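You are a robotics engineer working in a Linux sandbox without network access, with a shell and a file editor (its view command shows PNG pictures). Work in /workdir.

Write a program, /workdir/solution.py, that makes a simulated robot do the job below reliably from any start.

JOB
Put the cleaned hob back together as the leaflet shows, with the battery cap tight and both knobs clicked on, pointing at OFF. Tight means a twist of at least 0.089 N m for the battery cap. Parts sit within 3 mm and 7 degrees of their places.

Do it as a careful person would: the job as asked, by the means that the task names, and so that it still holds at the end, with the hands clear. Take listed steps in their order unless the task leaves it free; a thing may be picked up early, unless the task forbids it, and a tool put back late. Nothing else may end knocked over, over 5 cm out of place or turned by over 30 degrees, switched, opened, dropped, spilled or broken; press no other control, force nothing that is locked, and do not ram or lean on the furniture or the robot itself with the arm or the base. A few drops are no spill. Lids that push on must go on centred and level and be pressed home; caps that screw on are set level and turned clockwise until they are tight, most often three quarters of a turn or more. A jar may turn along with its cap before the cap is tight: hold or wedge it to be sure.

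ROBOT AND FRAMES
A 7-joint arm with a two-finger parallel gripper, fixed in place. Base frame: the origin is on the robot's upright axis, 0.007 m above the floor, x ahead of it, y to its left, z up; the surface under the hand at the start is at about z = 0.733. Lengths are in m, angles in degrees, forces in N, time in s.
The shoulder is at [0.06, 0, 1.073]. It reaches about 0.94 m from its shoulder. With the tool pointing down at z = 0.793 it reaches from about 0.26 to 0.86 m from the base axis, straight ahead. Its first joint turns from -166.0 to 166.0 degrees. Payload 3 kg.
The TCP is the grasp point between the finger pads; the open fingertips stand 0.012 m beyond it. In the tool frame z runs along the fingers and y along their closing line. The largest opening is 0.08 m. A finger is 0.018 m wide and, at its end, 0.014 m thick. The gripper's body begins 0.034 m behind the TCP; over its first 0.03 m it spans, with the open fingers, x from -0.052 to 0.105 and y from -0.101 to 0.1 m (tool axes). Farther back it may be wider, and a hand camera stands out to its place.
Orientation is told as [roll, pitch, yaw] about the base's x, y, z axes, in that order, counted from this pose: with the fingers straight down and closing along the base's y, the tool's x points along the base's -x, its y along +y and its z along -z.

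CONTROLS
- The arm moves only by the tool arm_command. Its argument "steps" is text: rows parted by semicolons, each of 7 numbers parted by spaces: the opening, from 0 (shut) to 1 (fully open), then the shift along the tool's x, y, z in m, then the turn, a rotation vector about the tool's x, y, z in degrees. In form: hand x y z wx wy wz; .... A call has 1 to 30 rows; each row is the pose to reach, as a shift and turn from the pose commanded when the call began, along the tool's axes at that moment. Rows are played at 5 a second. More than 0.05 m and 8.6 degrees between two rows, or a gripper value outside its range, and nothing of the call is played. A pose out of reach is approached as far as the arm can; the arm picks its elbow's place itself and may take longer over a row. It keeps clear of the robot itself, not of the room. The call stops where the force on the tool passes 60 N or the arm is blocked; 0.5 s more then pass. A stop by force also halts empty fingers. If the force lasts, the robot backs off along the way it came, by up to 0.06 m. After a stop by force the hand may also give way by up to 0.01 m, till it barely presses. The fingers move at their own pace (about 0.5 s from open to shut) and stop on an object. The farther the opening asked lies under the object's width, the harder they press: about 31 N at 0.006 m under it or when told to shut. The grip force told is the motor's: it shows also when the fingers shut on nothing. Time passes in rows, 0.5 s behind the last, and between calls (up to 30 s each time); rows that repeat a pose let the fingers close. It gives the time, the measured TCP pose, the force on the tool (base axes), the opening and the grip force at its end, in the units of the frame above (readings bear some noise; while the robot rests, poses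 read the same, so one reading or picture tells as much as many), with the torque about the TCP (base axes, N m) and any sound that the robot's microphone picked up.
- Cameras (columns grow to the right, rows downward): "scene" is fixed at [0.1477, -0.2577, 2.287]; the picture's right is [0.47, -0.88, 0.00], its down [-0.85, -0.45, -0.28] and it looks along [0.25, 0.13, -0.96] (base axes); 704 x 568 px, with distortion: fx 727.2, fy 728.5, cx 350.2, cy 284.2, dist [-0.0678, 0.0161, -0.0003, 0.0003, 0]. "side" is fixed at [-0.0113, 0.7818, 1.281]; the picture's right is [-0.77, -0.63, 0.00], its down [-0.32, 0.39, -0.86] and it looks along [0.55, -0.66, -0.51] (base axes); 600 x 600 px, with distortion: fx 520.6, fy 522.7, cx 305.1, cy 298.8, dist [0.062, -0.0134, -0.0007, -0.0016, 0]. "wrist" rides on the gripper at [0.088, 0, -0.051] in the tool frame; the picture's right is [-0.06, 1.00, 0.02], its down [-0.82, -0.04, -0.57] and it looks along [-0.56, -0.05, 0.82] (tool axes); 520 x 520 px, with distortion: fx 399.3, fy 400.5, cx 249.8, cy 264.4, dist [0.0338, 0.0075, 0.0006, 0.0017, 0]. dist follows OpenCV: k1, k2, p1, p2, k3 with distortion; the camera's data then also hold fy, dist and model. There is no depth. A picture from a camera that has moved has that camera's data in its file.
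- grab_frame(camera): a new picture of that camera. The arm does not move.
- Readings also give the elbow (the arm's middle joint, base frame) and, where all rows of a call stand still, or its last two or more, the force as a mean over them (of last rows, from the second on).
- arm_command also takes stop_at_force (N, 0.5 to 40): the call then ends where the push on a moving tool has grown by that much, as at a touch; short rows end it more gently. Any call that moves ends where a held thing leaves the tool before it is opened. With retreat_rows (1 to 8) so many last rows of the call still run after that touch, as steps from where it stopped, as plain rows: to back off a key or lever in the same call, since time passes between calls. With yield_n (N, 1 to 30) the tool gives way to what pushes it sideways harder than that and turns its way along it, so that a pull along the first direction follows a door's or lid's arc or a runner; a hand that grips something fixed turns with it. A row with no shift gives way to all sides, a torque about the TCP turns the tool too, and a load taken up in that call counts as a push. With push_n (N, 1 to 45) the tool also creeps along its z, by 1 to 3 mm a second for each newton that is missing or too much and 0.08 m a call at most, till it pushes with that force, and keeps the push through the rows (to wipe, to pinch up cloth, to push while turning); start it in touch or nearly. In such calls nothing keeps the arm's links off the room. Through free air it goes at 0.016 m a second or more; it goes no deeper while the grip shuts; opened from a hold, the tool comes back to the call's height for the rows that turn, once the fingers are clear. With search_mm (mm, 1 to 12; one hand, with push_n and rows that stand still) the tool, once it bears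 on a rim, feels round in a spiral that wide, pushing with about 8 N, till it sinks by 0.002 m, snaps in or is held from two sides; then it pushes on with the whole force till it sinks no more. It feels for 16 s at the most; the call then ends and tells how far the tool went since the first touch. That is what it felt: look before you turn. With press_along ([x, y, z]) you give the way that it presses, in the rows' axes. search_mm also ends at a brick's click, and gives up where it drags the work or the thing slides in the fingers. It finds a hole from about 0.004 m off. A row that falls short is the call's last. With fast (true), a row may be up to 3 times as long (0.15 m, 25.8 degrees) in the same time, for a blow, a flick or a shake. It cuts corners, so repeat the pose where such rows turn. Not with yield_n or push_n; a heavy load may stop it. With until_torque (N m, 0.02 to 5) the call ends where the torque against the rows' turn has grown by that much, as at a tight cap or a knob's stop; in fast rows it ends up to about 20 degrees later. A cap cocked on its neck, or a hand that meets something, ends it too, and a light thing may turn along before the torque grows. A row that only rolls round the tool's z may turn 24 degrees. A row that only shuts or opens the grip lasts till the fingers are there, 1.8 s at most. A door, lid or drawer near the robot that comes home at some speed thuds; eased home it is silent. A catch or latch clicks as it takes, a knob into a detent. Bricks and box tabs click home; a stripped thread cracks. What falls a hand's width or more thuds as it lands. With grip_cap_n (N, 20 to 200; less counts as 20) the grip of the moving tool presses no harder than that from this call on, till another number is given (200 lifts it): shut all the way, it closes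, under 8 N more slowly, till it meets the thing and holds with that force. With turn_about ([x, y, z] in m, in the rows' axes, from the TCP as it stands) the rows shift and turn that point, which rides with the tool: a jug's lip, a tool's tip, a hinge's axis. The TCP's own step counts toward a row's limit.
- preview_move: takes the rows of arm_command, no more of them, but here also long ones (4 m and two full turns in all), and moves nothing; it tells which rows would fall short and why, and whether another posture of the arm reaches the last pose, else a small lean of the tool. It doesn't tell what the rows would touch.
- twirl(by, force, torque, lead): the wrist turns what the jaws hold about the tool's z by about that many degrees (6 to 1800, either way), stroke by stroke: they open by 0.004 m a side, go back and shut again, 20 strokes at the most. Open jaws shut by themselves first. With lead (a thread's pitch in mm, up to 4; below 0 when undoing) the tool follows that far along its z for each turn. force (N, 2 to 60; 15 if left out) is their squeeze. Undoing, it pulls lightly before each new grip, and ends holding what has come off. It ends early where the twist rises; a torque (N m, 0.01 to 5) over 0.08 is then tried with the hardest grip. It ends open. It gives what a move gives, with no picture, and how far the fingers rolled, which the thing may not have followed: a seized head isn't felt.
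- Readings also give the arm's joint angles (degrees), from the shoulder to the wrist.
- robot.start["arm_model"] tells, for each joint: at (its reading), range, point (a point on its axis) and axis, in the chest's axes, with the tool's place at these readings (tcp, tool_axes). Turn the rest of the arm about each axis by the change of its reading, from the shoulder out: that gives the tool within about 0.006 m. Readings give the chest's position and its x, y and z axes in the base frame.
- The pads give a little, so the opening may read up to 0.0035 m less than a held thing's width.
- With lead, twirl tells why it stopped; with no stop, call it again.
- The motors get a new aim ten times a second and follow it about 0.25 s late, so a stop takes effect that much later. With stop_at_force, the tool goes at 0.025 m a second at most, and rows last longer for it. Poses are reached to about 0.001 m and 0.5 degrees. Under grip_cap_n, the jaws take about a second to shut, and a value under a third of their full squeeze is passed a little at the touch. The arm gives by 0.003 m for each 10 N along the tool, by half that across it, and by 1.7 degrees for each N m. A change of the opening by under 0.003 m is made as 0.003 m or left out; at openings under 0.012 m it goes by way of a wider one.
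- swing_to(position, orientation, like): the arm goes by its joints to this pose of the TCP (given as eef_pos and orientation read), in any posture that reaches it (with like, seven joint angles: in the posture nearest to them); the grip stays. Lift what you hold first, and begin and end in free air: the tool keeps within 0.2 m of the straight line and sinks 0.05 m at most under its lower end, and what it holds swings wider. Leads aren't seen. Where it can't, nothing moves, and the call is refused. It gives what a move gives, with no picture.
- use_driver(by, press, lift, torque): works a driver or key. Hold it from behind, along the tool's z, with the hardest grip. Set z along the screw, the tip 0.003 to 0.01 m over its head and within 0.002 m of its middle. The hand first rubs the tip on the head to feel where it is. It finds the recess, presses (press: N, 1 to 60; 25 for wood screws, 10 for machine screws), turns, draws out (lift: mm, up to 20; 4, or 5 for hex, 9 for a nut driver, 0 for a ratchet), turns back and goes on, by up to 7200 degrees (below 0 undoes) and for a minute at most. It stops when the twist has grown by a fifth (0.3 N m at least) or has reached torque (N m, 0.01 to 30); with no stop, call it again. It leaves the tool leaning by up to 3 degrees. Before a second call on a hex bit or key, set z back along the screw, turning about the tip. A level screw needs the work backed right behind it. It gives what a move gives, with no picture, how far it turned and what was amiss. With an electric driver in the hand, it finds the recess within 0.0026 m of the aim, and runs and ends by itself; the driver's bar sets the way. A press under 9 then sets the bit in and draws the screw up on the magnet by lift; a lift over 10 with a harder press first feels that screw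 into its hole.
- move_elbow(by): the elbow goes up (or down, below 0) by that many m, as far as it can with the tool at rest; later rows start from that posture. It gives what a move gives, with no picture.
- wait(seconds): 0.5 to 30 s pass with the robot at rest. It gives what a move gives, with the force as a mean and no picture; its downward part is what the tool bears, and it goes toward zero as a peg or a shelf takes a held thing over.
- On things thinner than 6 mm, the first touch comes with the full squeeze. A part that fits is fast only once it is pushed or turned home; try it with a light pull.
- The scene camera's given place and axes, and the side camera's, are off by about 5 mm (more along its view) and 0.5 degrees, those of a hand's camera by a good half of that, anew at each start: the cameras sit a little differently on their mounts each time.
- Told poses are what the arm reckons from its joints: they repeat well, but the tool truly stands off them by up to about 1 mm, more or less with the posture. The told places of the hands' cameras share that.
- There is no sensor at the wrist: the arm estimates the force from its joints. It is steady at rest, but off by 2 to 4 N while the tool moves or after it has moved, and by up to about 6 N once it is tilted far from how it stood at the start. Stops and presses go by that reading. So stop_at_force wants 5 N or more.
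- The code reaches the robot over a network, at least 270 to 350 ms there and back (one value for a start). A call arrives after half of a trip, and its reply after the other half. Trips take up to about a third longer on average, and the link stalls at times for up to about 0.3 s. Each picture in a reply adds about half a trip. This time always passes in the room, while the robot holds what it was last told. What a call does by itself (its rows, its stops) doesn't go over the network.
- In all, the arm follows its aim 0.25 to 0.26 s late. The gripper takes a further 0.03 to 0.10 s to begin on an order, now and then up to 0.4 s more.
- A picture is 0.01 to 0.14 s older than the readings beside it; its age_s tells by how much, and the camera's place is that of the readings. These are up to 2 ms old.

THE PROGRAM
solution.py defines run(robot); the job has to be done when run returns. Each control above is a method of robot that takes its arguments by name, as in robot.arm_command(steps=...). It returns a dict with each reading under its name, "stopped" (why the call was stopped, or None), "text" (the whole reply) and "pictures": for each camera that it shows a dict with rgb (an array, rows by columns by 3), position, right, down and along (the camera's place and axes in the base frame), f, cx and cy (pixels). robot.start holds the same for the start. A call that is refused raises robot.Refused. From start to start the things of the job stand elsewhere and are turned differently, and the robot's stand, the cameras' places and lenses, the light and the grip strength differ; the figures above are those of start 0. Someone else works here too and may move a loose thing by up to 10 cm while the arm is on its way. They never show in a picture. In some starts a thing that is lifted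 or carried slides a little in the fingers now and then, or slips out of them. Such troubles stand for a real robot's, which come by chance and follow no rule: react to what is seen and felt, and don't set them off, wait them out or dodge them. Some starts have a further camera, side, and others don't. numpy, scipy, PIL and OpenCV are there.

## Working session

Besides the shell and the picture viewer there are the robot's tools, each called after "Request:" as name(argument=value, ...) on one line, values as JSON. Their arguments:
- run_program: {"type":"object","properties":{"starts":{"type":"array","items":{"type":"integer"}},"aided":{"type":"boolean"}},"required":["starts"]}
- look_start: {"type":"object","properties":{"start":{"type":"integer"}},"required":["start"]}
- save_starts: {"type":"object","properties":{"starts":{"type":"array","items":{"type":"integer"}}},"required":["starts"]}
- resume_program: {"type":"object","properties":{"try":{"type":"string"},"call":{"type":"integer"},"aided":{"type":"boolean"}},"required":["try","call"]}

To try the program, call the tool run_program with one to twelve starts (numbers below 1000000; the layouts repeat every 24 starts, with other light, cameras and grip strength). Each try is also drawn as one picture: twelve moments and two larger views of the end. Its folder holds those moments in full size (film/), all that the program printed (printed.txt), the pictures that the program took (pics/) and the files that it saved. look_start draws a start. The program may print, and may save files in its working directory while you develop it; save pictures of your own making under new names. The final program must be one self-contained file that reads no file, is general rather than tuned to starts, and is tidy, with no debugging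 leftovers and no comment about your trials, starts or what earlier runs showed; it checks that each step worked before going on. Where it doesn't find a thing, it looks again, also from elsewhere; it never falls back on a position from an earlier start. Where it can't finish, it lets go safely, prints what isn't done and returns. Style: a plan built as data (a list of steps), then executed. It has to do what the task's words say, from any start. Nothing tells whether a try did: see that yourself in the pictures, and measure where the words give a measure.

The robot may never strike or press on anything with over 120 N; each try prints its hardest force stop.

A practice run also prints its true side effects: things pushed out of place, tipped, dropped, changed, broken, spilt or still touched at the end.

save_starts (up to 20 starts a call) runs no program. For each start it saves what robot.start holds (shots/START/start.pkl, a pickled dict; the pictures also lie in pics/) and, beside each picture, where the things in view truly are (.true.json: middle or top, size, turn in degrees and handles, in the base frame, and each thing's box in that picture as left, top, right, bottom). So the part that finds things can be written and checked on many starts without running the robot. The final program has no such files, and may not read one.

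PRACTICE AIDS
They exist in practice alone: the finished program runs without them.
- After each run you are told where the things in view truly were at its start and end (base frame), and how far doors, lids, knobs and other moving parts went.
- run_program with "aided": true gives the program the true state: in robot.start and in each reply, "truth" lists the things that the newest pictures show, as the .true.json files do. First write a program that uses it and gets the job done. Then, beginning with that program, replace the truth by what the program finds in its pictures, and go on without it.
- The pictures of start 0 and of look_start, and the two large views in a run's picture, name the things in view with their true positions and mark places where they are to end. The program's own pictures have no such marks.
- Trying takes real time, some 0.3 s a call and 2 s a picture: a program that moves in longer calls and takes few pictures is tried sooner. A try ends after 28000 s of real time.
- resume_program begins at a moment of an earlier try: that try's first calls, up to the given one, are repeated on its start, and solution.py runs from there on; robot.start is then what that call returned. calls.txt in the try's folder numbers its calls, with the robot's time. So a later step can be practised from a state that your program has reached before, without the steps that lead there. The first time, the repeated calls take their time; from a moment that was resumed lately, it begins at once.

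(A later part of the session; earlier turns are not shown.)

View /workdir/v/sc1.png

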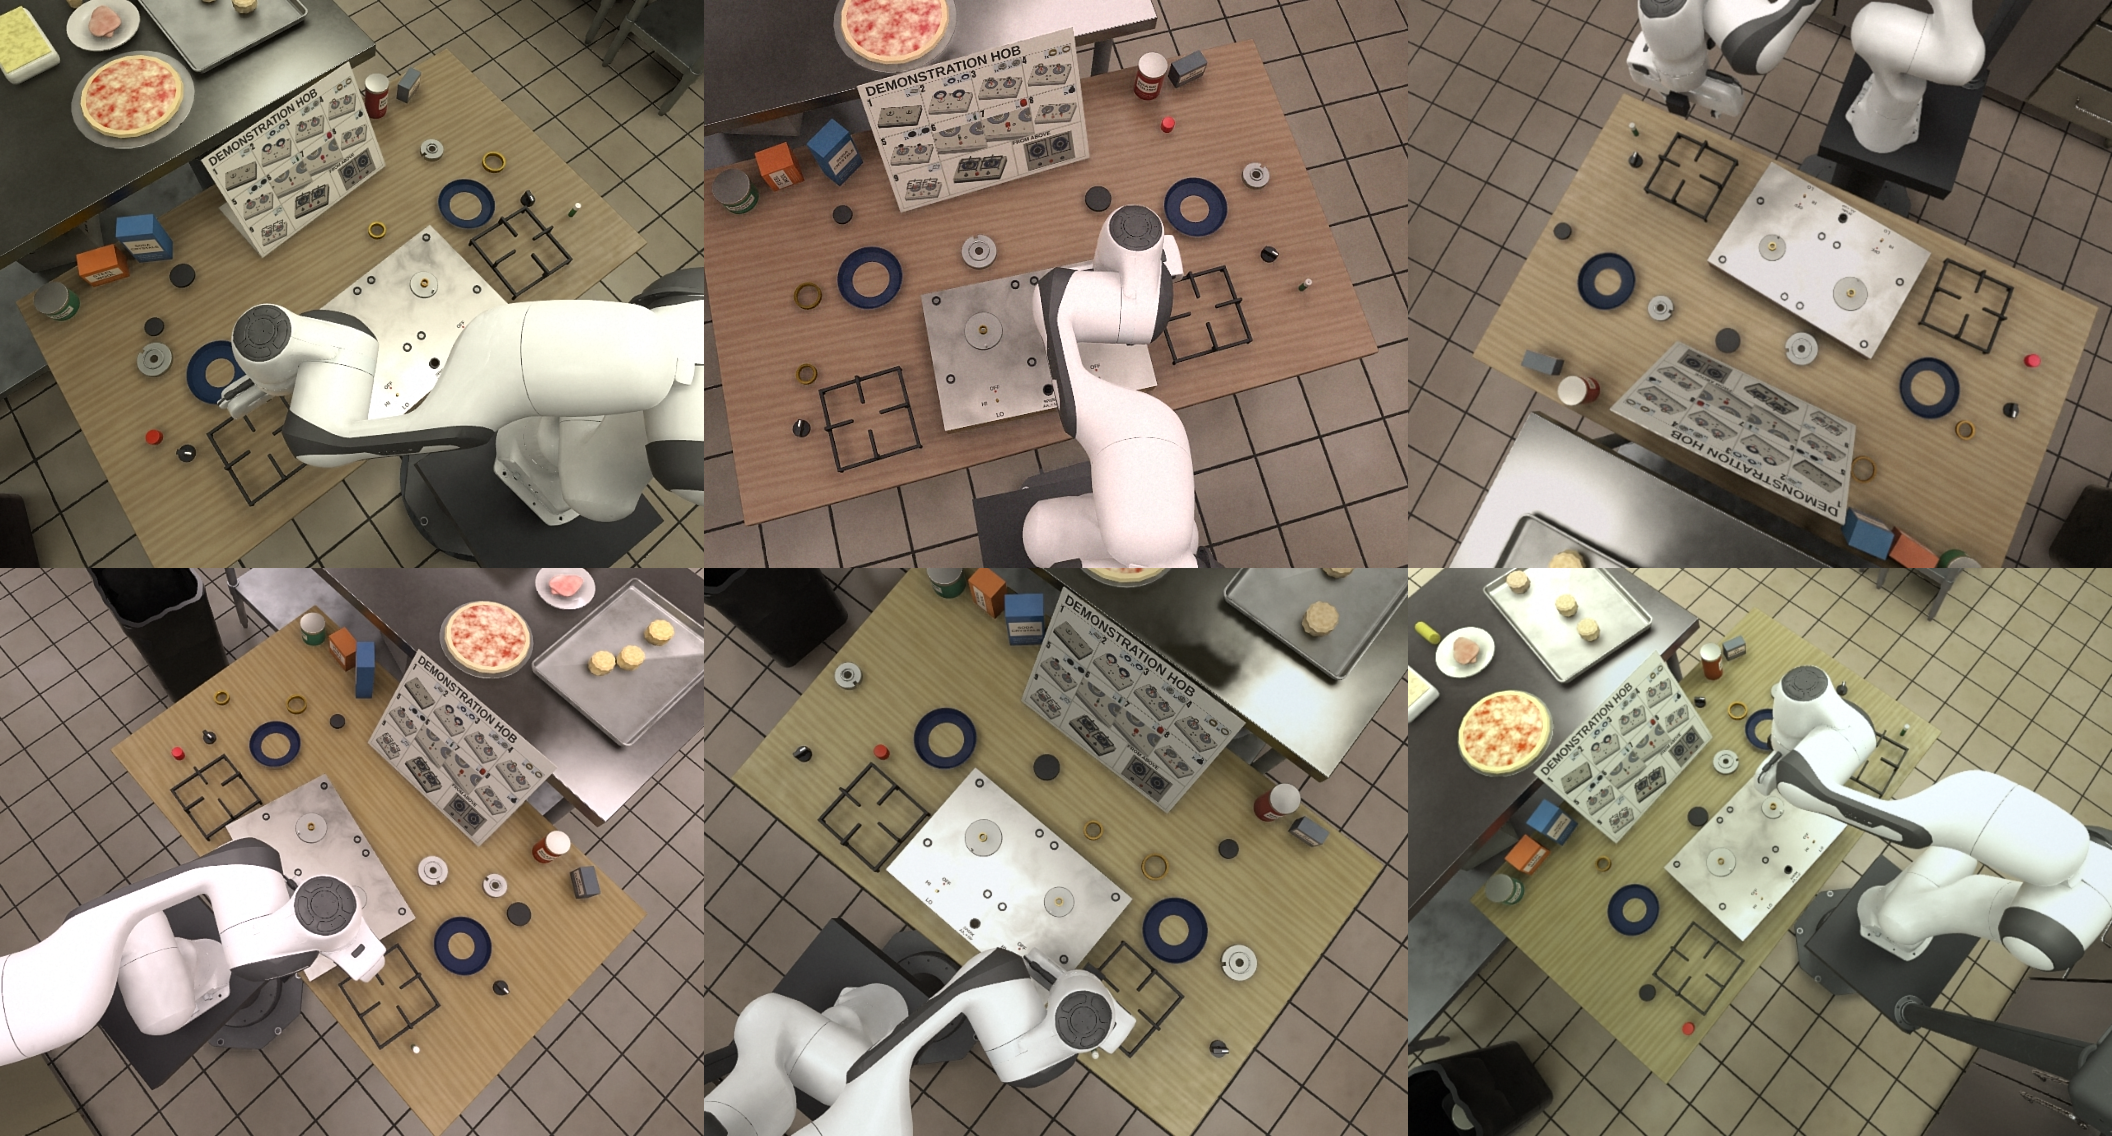

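View /workdir/v/sc3.png

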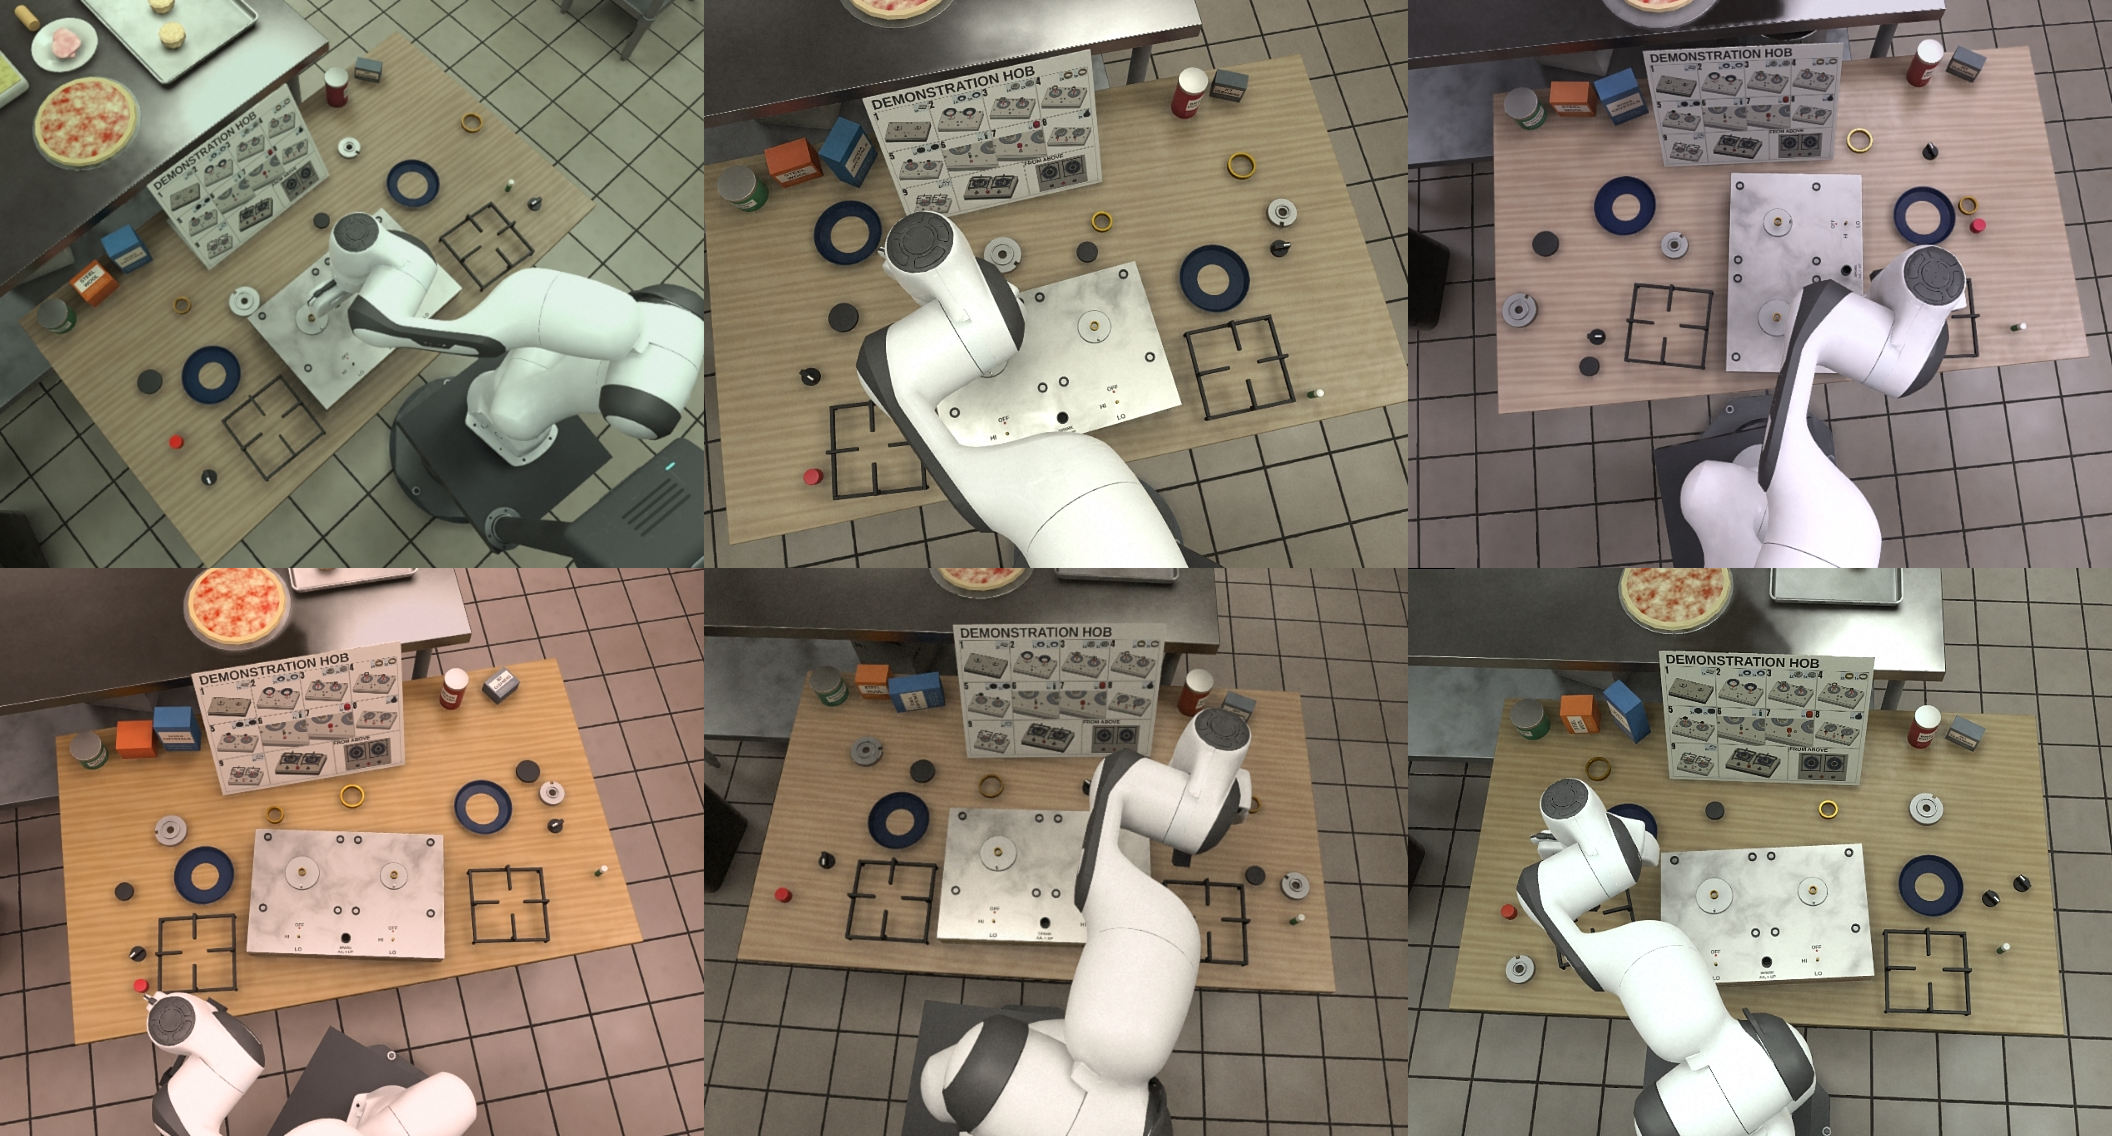

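```bash
cd /workdir; cat > tab2.py <<'E'
import json,pickle,numpy as np,collections
for i in range(24):
    d=pickle.load(open(f'shots/{i}/start.pkl','rb'))
    th={}
    for c in d['pictures']:
        for t in json.load(open(f'shots/{i}/pics/000_{c}.true.json'))['things']:
            th[(t['name'],tuple(t['centre']))]=t
    print(i,d['arm_model']['point'][0],[ (t['name'],round(float(np.hypot(t['centre'][0]-.06,t['centre'][1])),3)) for t in th.values() if np.hypot(t['centre'][0]-.06,t['centre'][1])>0.76])
E
python3 tab2.py
```

```text
0 [0.06, 0.0, 0.0] [('large burner head', 0.828), ('large burner cap', 0.856), ('small burner head', 0.776), ('small burner cap', 0.81)]
1 [0.06, 0.0, 0.0] [('large burner head', 0.804), ('small burner cap', 0.86), ('gas knob', 0.805), ('battery cap', 0.861)]
2 [0.06, 0.0, 0.0] [('large burner head', 0.876), ('large flame ring', 0.87), ('battery cap', 0.821)]
3 [0.06, 0.0, 0.0] [('large burner cap', 0.805), ('small burner cap', 0.774), ('hob leaflet', 0.827)]
4 [0.06, 0.0, 0.0] [('large burner head', 0.849), ('large flame ring', 0.791), ('small burner head', 0.872)]
5 [0.06, 0.0, 0.0] [('large burner head', 0.858), ('small burner head', 0.788)]
6 [0.06, 0.0, 0.0] [('large burner head', 0.824), ('large burner cap', 0.856), ('small burner cap', 0.854), ('battery cap', 0.78)]
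7 [0.06, 0.0, 0.0] [('small burner head', 0.816), ('small burner cap', 0.823), ('battery cap', 0.868)]
8 [0.06, 0.0, 0.0] [('large flame ring', 0.831), ('narrow-holed drip bowl', 0.779), ('small burner cap', 0.833)]
9 [0.06, 0.0, 0.0] [('large flame ring', 0.766), ('large burner cap', 0.796)]
10 [0.06, 0.0, 0.0] [('large burner head', 0.804), ('small burner head', 0.778), ('small burner cap', 0.864)]
11 [0.06, 0.0, 0.0] [('small flame ring', 0.807), ('gas knob', 0.848)]
12 [0.06, 0.0, 0.0] [('large flame ring', 0.862), ('narrow-holed drip bowl', 0.806), ('small burner head', 0.828)]
13 [0.06, 0.0, 0.0] [('large burner head', 0.779), ('large burner cap', 0.851), ('small flame ring', 0.853), ('gas knob', 0.889)]
14 [0.06, 0.0, 0.0] [('large burner head', 0.782), ('large flame ring', 0.849), ('narrow-holed drip bowl', 0.833)]
15 [0.06, 0.0, 0.0] [('large burner cap', 0.782), ('gas knob', 0.861)]
16 [0.06, 0.0, 0.0] [('large burner cap', 0.884), ('small burner head', 0.859), ('small burner cap', 0.789)]
17 [0.06, 0.0, 0.0] [('wide-holed drip bowl', 0.761), ('small burner head', 0.779), ('battery cap', 0.798)]
18 [0.06, 0.0, 0.0] [('large burner cap', 0.819), ('small flame ring', 0.793)]
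19 [0.06, 0.0, 0.0] [('wide-holed drip bowl', 0.867), ('large flame ring', 0.841), ('small burner head', 0.768), ('hob leaflet', 0.857)]
20 [0.06, 0.0, 0.0] [('large flame ring', 0.79), ('small flame ring', 0.762), ('gas knob', 0.827)]
21 [0.06, 0.0, 0.0] [('large burner head', 0.83), ('large burner cap', 0.875), ('small burner head', 0.846), ('small burner cap', 0.791), ('gas knob', 0.776)]
22 [0.06, 0.0, 0.0] [('large burner head', 0.814), ('small flame ring', 0.786)]
23 [0.06, 0.0, 0.0] [('large burner head', 0.762), ('large flame ring', 0.83), ('gas knob', 0.764)]
```

```bash
cd /workdir; mkdir -p src; cat > src/base0.py <<'E'
import numpy as np, cv2, pickle
from scipy.spatial.transform import Rotation as Rot
DOWN = np.diag([-1.0, 1.0, -1.0])
def rz(a): return Rot.from_euler('z', a, degrees=True).as_matrix()
def ry(a): return Rot.from_euler('y', a, degrees=True).as_matrix()
def rx(a): return Rot.from_euler('x', a, degrees=True).as_matrix()
def tool_axes(o): return Rot.from_euler('xyz', o, degrees=True).as_matrix() @ DOWN
def rpy(R): return Rot.from_matrix(R @ DOWN.T).as_euler('xyz', degrees=True)
class Arm:
    def __init__(s, robot):
        s.r = robot; s.last = robot.start; s.hand = 1.0
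    @property
    def p(s): return np.array(s.last['eef_pos'])
    @property
    def R(s): return tool_axes(s.last['orientation'])
    def go(s, p, R=None, hand=None, step=0.045, turn=8.0, hold=0, **kw):
        if hand is not None: s.hand = hand
        R = s.R if R is None else R
        while True:
            d = s.R.T @ (np.array(p) - s.p); w = np.degrees(Rot.from_matrix(s.R.T @ R).as_rotvec())
            n = int(max(1, np.ceil(np.linalg.norm(d) / step), np.ceil(np.linalg.norm(w) / turn)))
            ks = (list(range(1, n + 1)) + [n] * hold)[:30]
            rows = ';'.join(' '.join('%.5f' % v for v in [s.hand, *(d * k / n), *(w * k / n)]) for k in ks)
            s.last = s.r.arm_command(steps=rows, **kw)
            if n <= 30 or s.last['stopped']: return s.last
E
cat src/base0.py > solution.py; cat >> solution.py <<'E'
def run(robot):
    a = Arm(robot)
    T = robot.start['truth']
    print(T)
    T = T['things'] if isinstance(T, dict) else T
    first=True
    seen=set()
    for t in sorted(T,key=lambda t:np.arctan2(t['centre'][1],t['centre'][0])):
        if t['name'] in seen and 'knob' not in t['name']: continue
        seen.add(t['name'])
        c = np.array(t['centre']); az = np.degrees(np.arctan2(c[1], c[0]-.06))
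        if 'hob' in t['name']: continue
        big = t['size'][0]>0.1
        R = rz(az) @ DOWN
        h = 0.13 if big else 0.045
        cam_h = h+0.051
        p = c + rz(az) @ np.array([0.088 - cam_h*0.68 - (0 if big else 0.0), 0, h])
        r=np.hypot(p[0]-.06,p[1])
        if r>0.78: p -= rz(az)@np.array([r-0.78,0,0])
        a.go([*a.p[:2],0.93]); a.go([*p[:2],0.93],R); r=a.go(p, R)
        if first: print(r['text'], list(r), list(r['pictures'])); first=False
        f=robot.grab_frame(camera='wrist')
        print(t['name'], r['stopped'], p.round(4), a.p, r['t'], f['text'][:200])
E
```

```text
(no output)
```

Request:
run_program(starts=[0], aided=true)

```text
start 0: the program ran to its end; ended at 77 s after 52 calls; force stops 0; side effects: none; picture: runs/003_start0/film.png
truly, at the start (base frame, m): demonstration hob middle [0.466, -0.042, 0.779], turned -80.0 degrees; wide-holed drip bowl middle [0.595, 0.273, 0.74], turned -55.0 degrees; large burner head middle [0.803, 0.366, 0.742], turned 24.0 degrees; large flame ring middle [0.594, 0.41, 0.739], turned 96.0 degrees; large burner cap middle [0.667, -0.604, 0.74], turned 71.0 degrees; pan support middle [0.364, 0.266, 0.761], turned -87.0 degrees; narrow-holed drip bowl middle [0.594, -0.41, 0.74], turned -70.0 degrees; small burner head middle [0.758, -0.34, 0.742], turned 58.0 degrees; small flame ring middle [0.708, 0.136, 0.739], turned 131.0 degrees; small burner cap middle [0.761, -0.406, 0.74], turned -43.0 degrees; pan support middle [0.392, -0.379, 0.761], turned -87.0 degrees; spark battery middle [0.375, -0.53, 0.757], turned 95.0 degrees; gas knob middle [0.308, 0.47, 0.746], turned -35.0 degrees; gas knob middle [0.495, 0.45, 0.746], turned -23.0 degrees; battery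 cap middle [0.489, -0.537, 0.745], turned 7.0 degrees
truly, at the end (base frame, m): demonstration hob middle [0.466, -0.042, 0.779], turned -80.0 degrees; wide-holed drip bowl middle [0.595, 0.273, 0.74], turned -55.0 degrees; large burner head middle [0.789, 0.455, 0.742], turned 24.0 degrees; large flame ring middle [0.594, 0.41, 0.739], turned 96.0 degrees; large burner cap middle [0.667, -0.604, 0.74], turned 71.0 degrees; pan support middle [0.364, 0.266, 0.761], turned -87.0 degrees; narrow-holed drip bowl middle [0.594, -0.41, 0.74], turned -70.0 degrees; small burner head middle [0.758, -0.34, 0.742], turned 58.0 degrees; small flame ring middle [0.708, 0.136, 0.739], turned 131.0 degrees; small burner cap middle [0.761, -0.406, 0.74], turned -43.0 degrees; pan support middle [0.392, -0.379, 0.761], turned -87.0 degrees; spark battery middle [0.375, -0.53, 0.757], turned 95.0 degrees; gas knob middle [0.308, 0.47, 0.746], turned -35.0 degrees; gas knob middle [0.495, 0.45, 0.746], turned -23.0 degrees; battery cap middle [0.489, -0.537, 0.745], turned 7.0 degrees
size': [0.041, 0.041, 0.014], 'yaw': -43.0, 'tilt': 0, 'foot_top_z': [0.733, 0.747]}, {'name': 'pan support', 'centre': [0.392, -0.379, 0.761], 'size': [0.167, 0.167, 0.056], 'yaw': -87.0, 'tilt': 0, 'foot_top_z': [0.733, 0.789]}, {'name': 'spark battery', 'centre': [0.375, -0.53, 0.757], 'size': [0.013, 0.013, 0.047], 'yaw': 95.0, 'tilt': 0, 'foot_top_z': [0.733, 0.781]}, {'name': 'gas knob', 'centre': [0.308, 0.47, 0.746], 'size': [0.034, 0.034, 0.024], 'yaw': -35.0, 'tilt': 0, 'foot_top_z': [0.733, 0.758]}, {'name': 'gas knob', 'centre': [0.495, 0.45, 0.746], 'size': [0.034, 0.034, 0.024], 'yaw': -23.0, 'tilt': 0, 'foot_top_z': [0.733, 0.758]}, {'name': 'battery cap', 'centre': [0.489, -0.537, 0.745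], 'size': [0.028, 0.028, 0.023], 'yaw': 7.0, 'tilt': 0, 'foot_top_z': [0.733, 0.756]}]
t: 7.9
eef_pos: [0.3862, -0.5504, 0.8013]
orientation: [0.3, 0.0, -59.1]
contact_force: [0.2, 0.1, 0.2]
moment: [0.03, 0.05, 0.02]
opening: 0.0801
grasp_force: 0.0
joint angles: [-40.8, 40.2, -19.4, 105.4, 21.0, 37.9, -13.6]
elbow: [0.2409, -0.193, 1.264]
joints allow a turn about the tool's z of: [150.0, -240.0]
chest position: [0.0001, 0.0002, 1.0729]
chest axes: [[1.0, 0.0, 0.0], [0.0, 1.0, 0.0], [0.0, 0.0, 1.0]] ['stopped', 'text', 't', 'eef_pos', 'orientation', 'contact_force', 'moment', 'opening', 'grasp_force', 'joint angles', 'elbow', "joints allow a turn about the tool's z of", 'chest position', 'chest axes', 'truth', 'pictures'] []
spark battery None [ 0.3866 -0.5495  0.802 ] [ 0.3862 -0.5504  0.8013] 7.9 taken
battery cap None [ 0.5032 -0.5548  0.79  ] [ 0.504  -0.5546  0.7895] 13.2 taken
pan support None [ 0.3689 -0.3526  0.891 ] [ 0.368  -0.3531  0.8913] 18.8 taken
large burner cap None [ 0.6129 -0.5502  0.785 ] [ 0.6127 -0.5511  0.7846] 24.6 taken
narrow-holed drip bowl None [ 0.5662 -0.3886  0.87  ] [ 0.5666 -0.3889  0.8703] 30.0 taken
small burner cap None [ 0.735  -0.3909  0.785 ] [ 0.7348 -0.3911  0.7846] 35.2 taken
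small burner head None [ 0.7612 -0.3416  0.787 ] [ 0.7623 -0.3415  0.7874] 40.5 taken
small flame ring None [0.7302 0.1407 0.784 ] [0.7308 0.1398 0.7843] 47.7 taken
large burner head None [0.7597 0.3447 0.787 ] [0.7597 0.3456 0.7876] 53.7 taken
wide-holed drip bowl None [0.5638 0.2571 0.87  ] [0.563  0.2579 0.87  ] 59.5 taken
large flame ring None [0.612  0.4238 0.784 ] [0.6113 0.4236 0.7851] 65.0 taken
gas knob None [0.5108 0.4663 0.791 ] [0.5113 0.4679 0.7921] 70.4 taken
gas knob None [0.3186 0.4901 0.791 ] [0.319  0.4902 0.7907] 76.2 taken
```

```bash
cd /workdir; ls runs/003_start0 runs/003_start0/pics; cat > mont.py <<'E'
import sys,cv2,numpy as np
def mont(files,out,cols=4,size=None,label=True):
    ims=[]
    for f in files:
        im=cv2.imread(f) if isinstance(f,str) else f
        if size: im=cv2.resize(im,(size,int(size*im.shape[0]/im.shape[1])),interpolation=cv2.INTER_AREA if size<im.shape[1] else cv2.INTER_CUBIC)
        if label and isinstance(f,str): cv2.putText(im,f.split('/')[-1][:-4],(3,14),0,0.45,(0,255,255),1)
        ims.append(im)
    H=max(i.shape[0] for i in ims);W=max(i.shape[1] for i in ims)
    rows=(len(ims)+cols-1)//cols
    M=np.zeros((rows*H,min(cols,len(ims))*W,3),np.uint8)
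    for k,i in enumerate(ims): M[k//cols*H:k//cols*H+i.shape[0],k%cols*W:k%cols*W+i.shape[1]]=i
    cv2.imwrite(out,M)
if __name__=='__main__':
    mont(sys.argv[4:],sys.argv[1],int(sys.argv[2]),int(sys.argv[3]) or None)
E
python3 mont.py v/m.png 4 0 $(ls runs/003_start0/pics/*wrist.png | tail -13 | head -12); head -20 runs/003_start0/calls.txt | cut -c1-200
```

```text
runs/003_start0:
calls.txt
film
film.png
pics
printed.txt
solution.py

runs/003_start0/pics:
000_scene.json
000_scene.png
000_side.json
000_side.png
000_wrist.json
000_wrist.png
005_wrist.json
005_wrist.png
010_wrist.json
010_wrist.png
015_wrist.json
015_wrist.png
020_wrist.json
020_wrist.png
025_wrist.json
025_wrist.png
030_wrist.json
030_wrist.png
035_wrist.json
035_wrist.png
040_wrist.json
040_wrist.png
045_wrist.json
045_wrist.png
050_wrist.json
050_wrist.png
055_wrist.json
055_wrist.png
060_wrist.json
060_wrist.png
065_wrist.json
065_wrist.png
1 1.6 s arm_command
2 5.7 s arm_command
3 7.9 s arm_command
4 8.3 s grab_frame
5 9.9 s arm_command
6 11.5 s arm_command
7 13.2 s arm_command
8 13.6 s grab_frame
9 15.5 s arm_command
10 17.7 s arm_command
11 18.8 s arm_command
12 19.1 s grab_frame
13 20.4 s arm_command
14 22.7 s arm_command
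15 24.6 s arm_command
16 25.0 s grab_frame
17 26.9 s arm_command
18 28.6 s arm_command
19 30.0 s arm_command
20 30.4 s grab_frame
```

View /workdir/v/m.png

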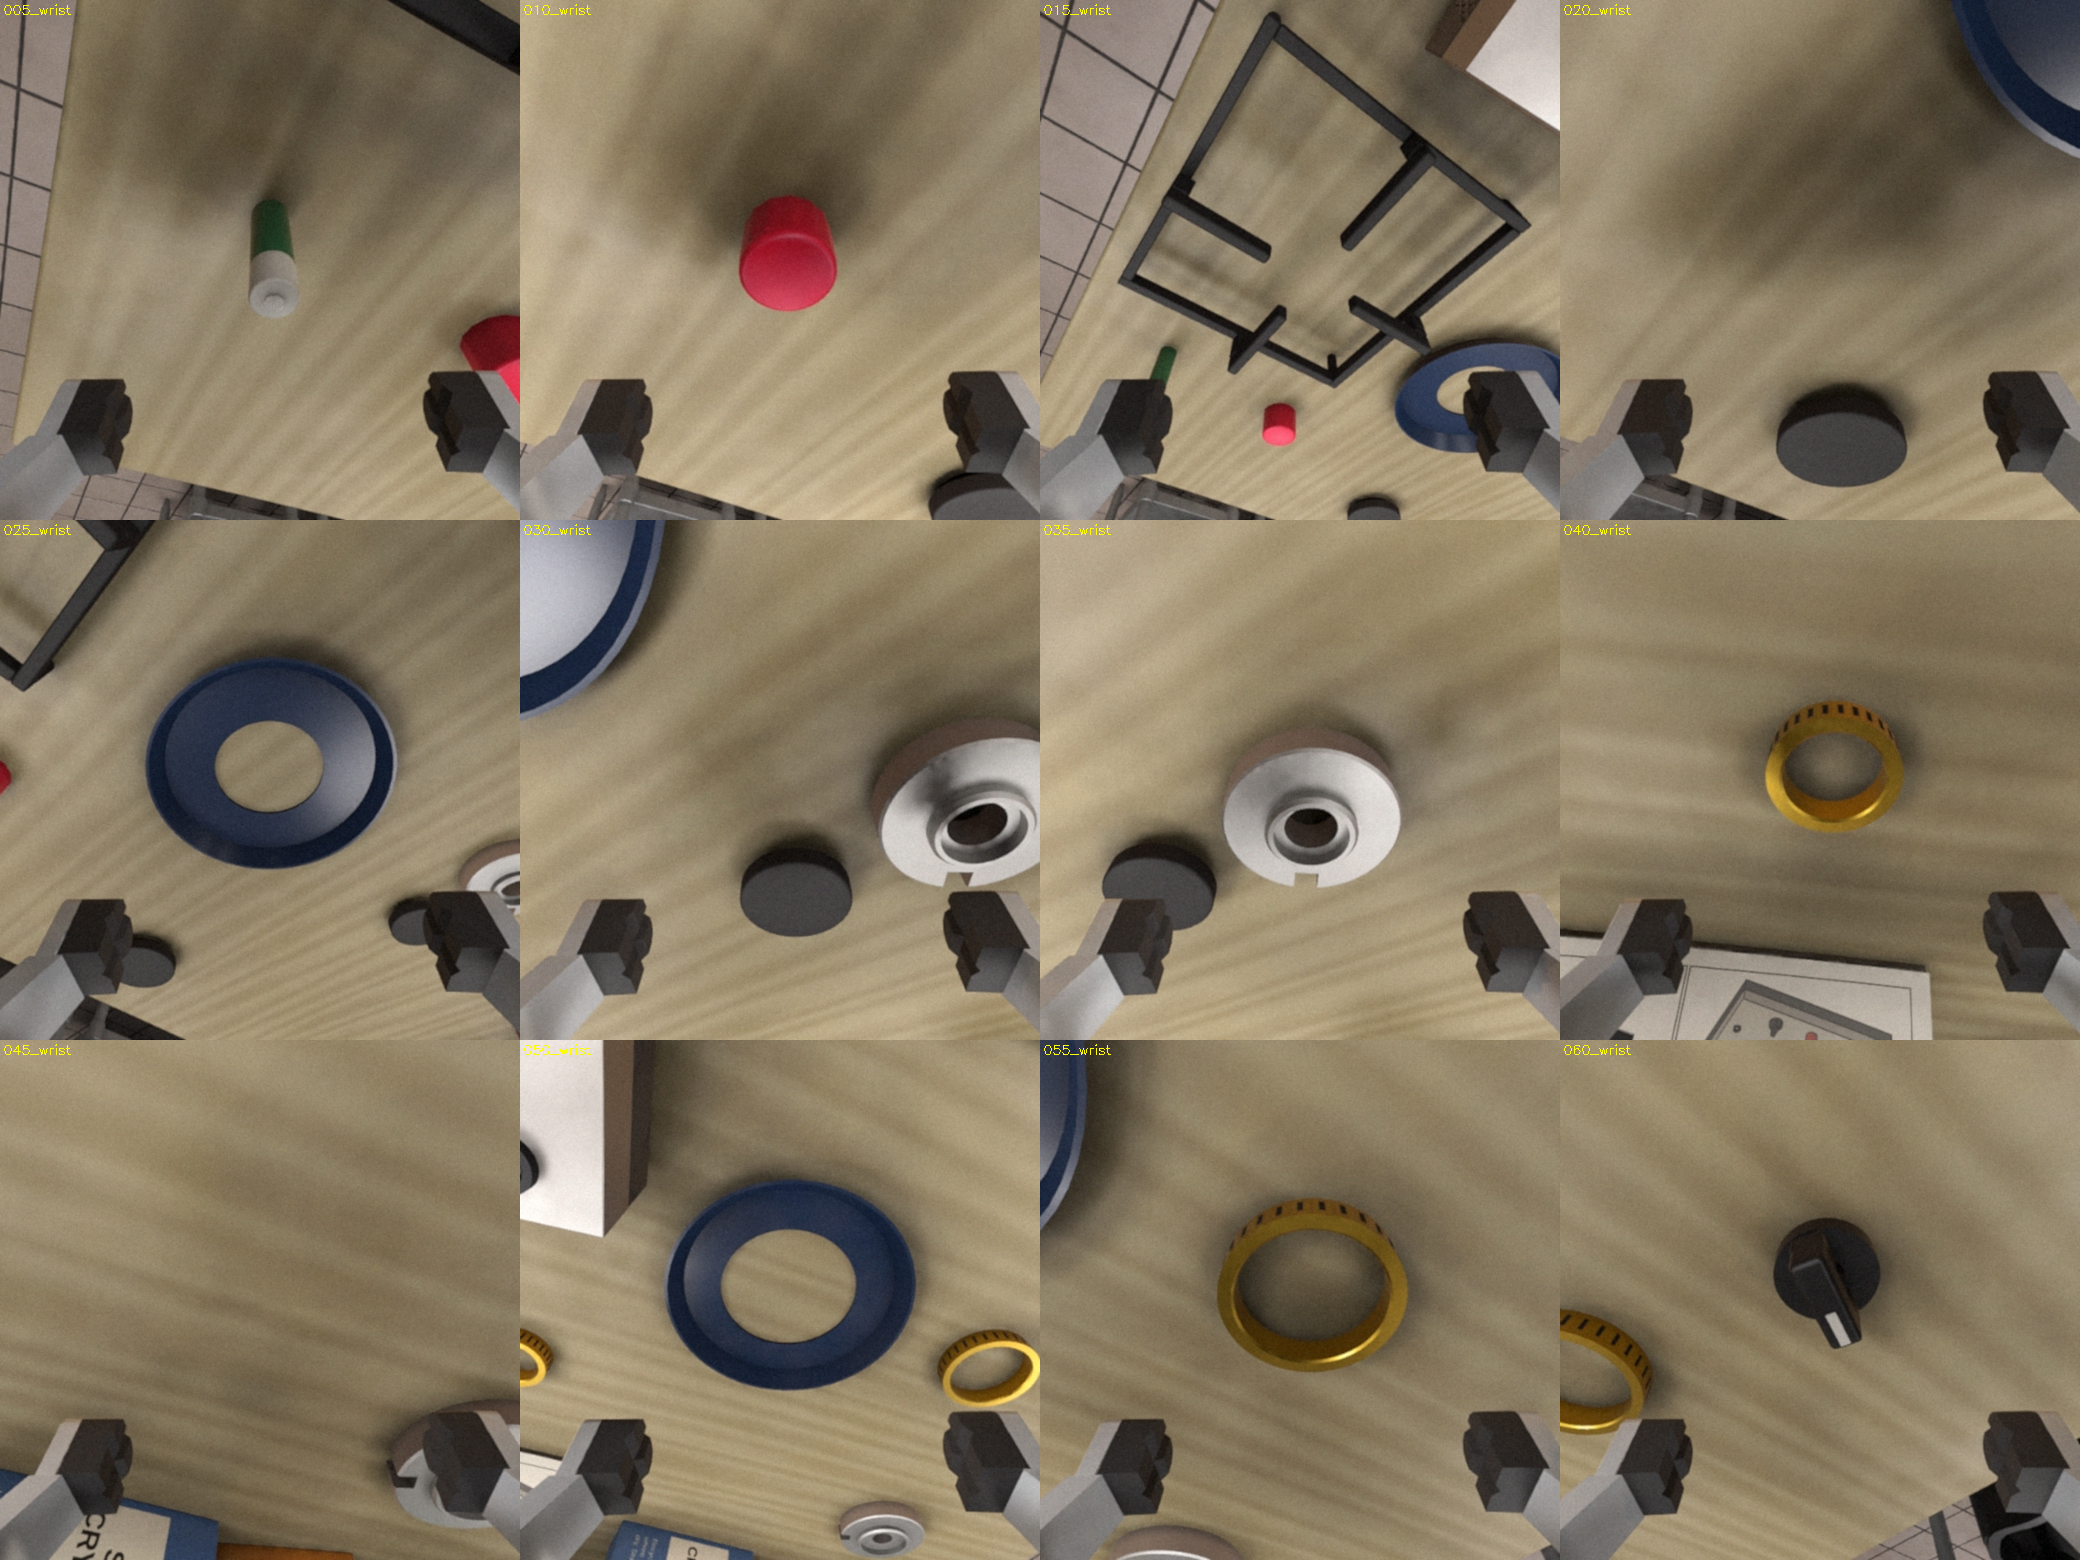

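```bash
cd /workdir; cat src/base0.py > solution.py; cat >> solution.py <<'E'
CAM=np.array([0.088,0,-0.051]); AL=np.array([-0.56,-0.05,0.82])
def run(robot):
    a = Arm(robot)
    T = robot.start['truth']
    h=[t for t in T if 'demonstration' in t['name']][0]
    H=rz(h['yaw']); c=np.array([*h['centre'][:2],h['foot_top_z'][0]])
    def look(pt,dist,yaw,tilt=0,via=None):
        R=rz(yaw)@ry(-tilt)@DOWN
        p=np.array(pt)-R@(CAM+AL*dist)
        if via: a.go([*a.p[:2],via]); a.go([*p[:2],via],R)
        r=a.go(p,R); robot.grab_frame(camera='wrist'); print(p,a.p,r['stopped'])
    P=lambda x,y,z: c+H@np.array([x,y,z])
    look(P(0,0,0.07),0.36,10,-25)
    look(P(-0.095,0.035,0.07),0.16,10,0)
    look(P(0.095,0.035,0.07),0.16,10,0)
    look(P(0.095,-0.09,0.075),0.12,10,0)
    look(P(0.0,-0.09,0.075),0.12,10,0)
    look(P(-0.095,-0.09,0.075),0.12,10,0)
    look(P(-0.095,-0.09,0.075),0.12,100,10)
    look(P(0,-0.09,0.075),0.12,100,10)
    look(P(0.095,0.035,0.075),0.13,100,10)
    look([0.87,0.1,0.87],0.2,0,10,via=1.05)
    look([0.87,-0.1,0.87],0.2,0,10,via=1.05)
    look([0.82,-0.05,0.79],0.2,0,10,via=1.0)
E
```

```text
(no output)
```

Request:
run_program(starts=[0], aided=true)

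```text
start 0: the program ran to its end; ended at 41 s after 30 calls; force stops 0; side effects: none; picture: runs/004_start0/film.png
truly, at the start (base frame, m): demonstration hob middle [0.466, -0.042, 0.779], turned -80.0 degrees; wide-holed drip bowl middle [0.595, 0.273, 0.74], turned -55.0 degrees; large burner head middle [0.803, 0.366, 0.742], turned 24.0 degrees; large flame ring middle [0.594, 0.41, 0.739], turned 96.0 degrees; large burner cap middle [0.667, -0.604, 0.74], turned 71.0 degrees; pan support middle [0.364, 0.266, 0.761], turned -87.0 degrees; narrow-holed drip bowl middle [0.594, -0.41, 0.74], turned -70.0 degrees; small burner head middle [0.758, -0.34, 0.742], turned 58.0 degrees; small flame ring middle [0.708, 0.136, 0.739], turned 131.0 degrees; small burner cap middle [0.761, -0.406, 0.74], turned -43.0 degrees; pan support middle [0.392, -0.379, 0.761], turned -87.0 degrees; spark battery middle [0.375, -0.53, 0.757], turned 95.0 degrees; gas knob middle [0.308, 0.47, 0.746], turned -35.0 degrees; gas knob middle [0.495, 0.45, 0.746], turned -23.0 degrees; battery cap middle [0.489, -0.537, 0.745], turned 7.0 degrees
truly, at the end (base frame, m): demonstration hob middle [0.466, -0.042, 0.779], turned -80.0 degrees; wide-holed drip bowl middle [0.595, 0.273, 0.74], turned -55.0 degrees; large burner head middle [0.803, 0.366, 0.742], turned 24.0 degrees; large flame ring middle [0.594, 0.41, 0.739], turned 96.0 degrees; large burner cap middle [0.667, -0.604, 0.74], turned 71.0 degrees; pan support middle [0.364, 0.266, 0.761], turned -87.0 degrees; narrow-holed drip bowl middle [0.594, -0.41, 0.74], turned -70.0 degrees; small burner head middle [0.758, -0.34, 0.742], turned 58.0 degrees; small flame ring middle [0.708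, 0.136, 0.739], turned 131.0 degrees; small burner cap middle [0.761, -0.406, 0.74], turned -43.0 degrees; pan support middle [0.392, -0.379, 0.761], turned -87.0 degrees; spark battery middle [0.375, -0.53, 0.757], turned 95.0 degrees; gas knob middle [0.308, 0.47, 0.746], turned -35.0 degrees; gas knob middle [0.495, 0.45, 0.746], turned -23.0 degrees; battery cap middle [0.489, -0.537, 0.745], turned 7.0 degrees; hob leaflet middle [0.904, -0.007, 0.863], turned -90.0 degrees
[ 0.4631174 -0.0242306  1.0723298] [ 0.4628 -0.024   1.0727] None
[0.48100682 0.06523505 0.8832    ] [0.481  0.0654 0.8829] None
[ 0.51399997 -0.12187843  0.8832    ] [ 0.5143 -0.1223  0.8837] None
[ 0.41330599 -0.14166434  0.8554    ] [ 0.412  -0.1412  0.8563] None
[ 0.39680941 -0.04810761  0.8554    ] [ 0.3978 -0.0481  0.855 ] None
[0.38031284 0.04544913 0.8554    ] [0.3805 0.0453 0.8563] None
[0.35283415 0.04695344 0.85829177] [0.3527 0.0468 0.8579] None
[ 0.36933073 -0.0466033   0.85829177] [ 0.3693 -0.047   0.8582] None
[ 0.50964079 -0.12537426  0.86539476] [ 0.5094 -0.1256  0.8659] None
[0.82674237 0.11       0.97711572] [0.8268 0.1085 0.9765] None
[ 0.82674237 -0.09        0.97711572] [ 0.8266 -0.0898  0.9764] None
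[ 0.77674237 -0.04        0.89711572] [ 0.7767 -0.0384  0.8982] None
```

```bash
cd /workdir; python3 mont.py v/m.png 4 0 $(ls runs/004_start0/pics/*wrist.png | tail -12)
```

```text
(no output)
```

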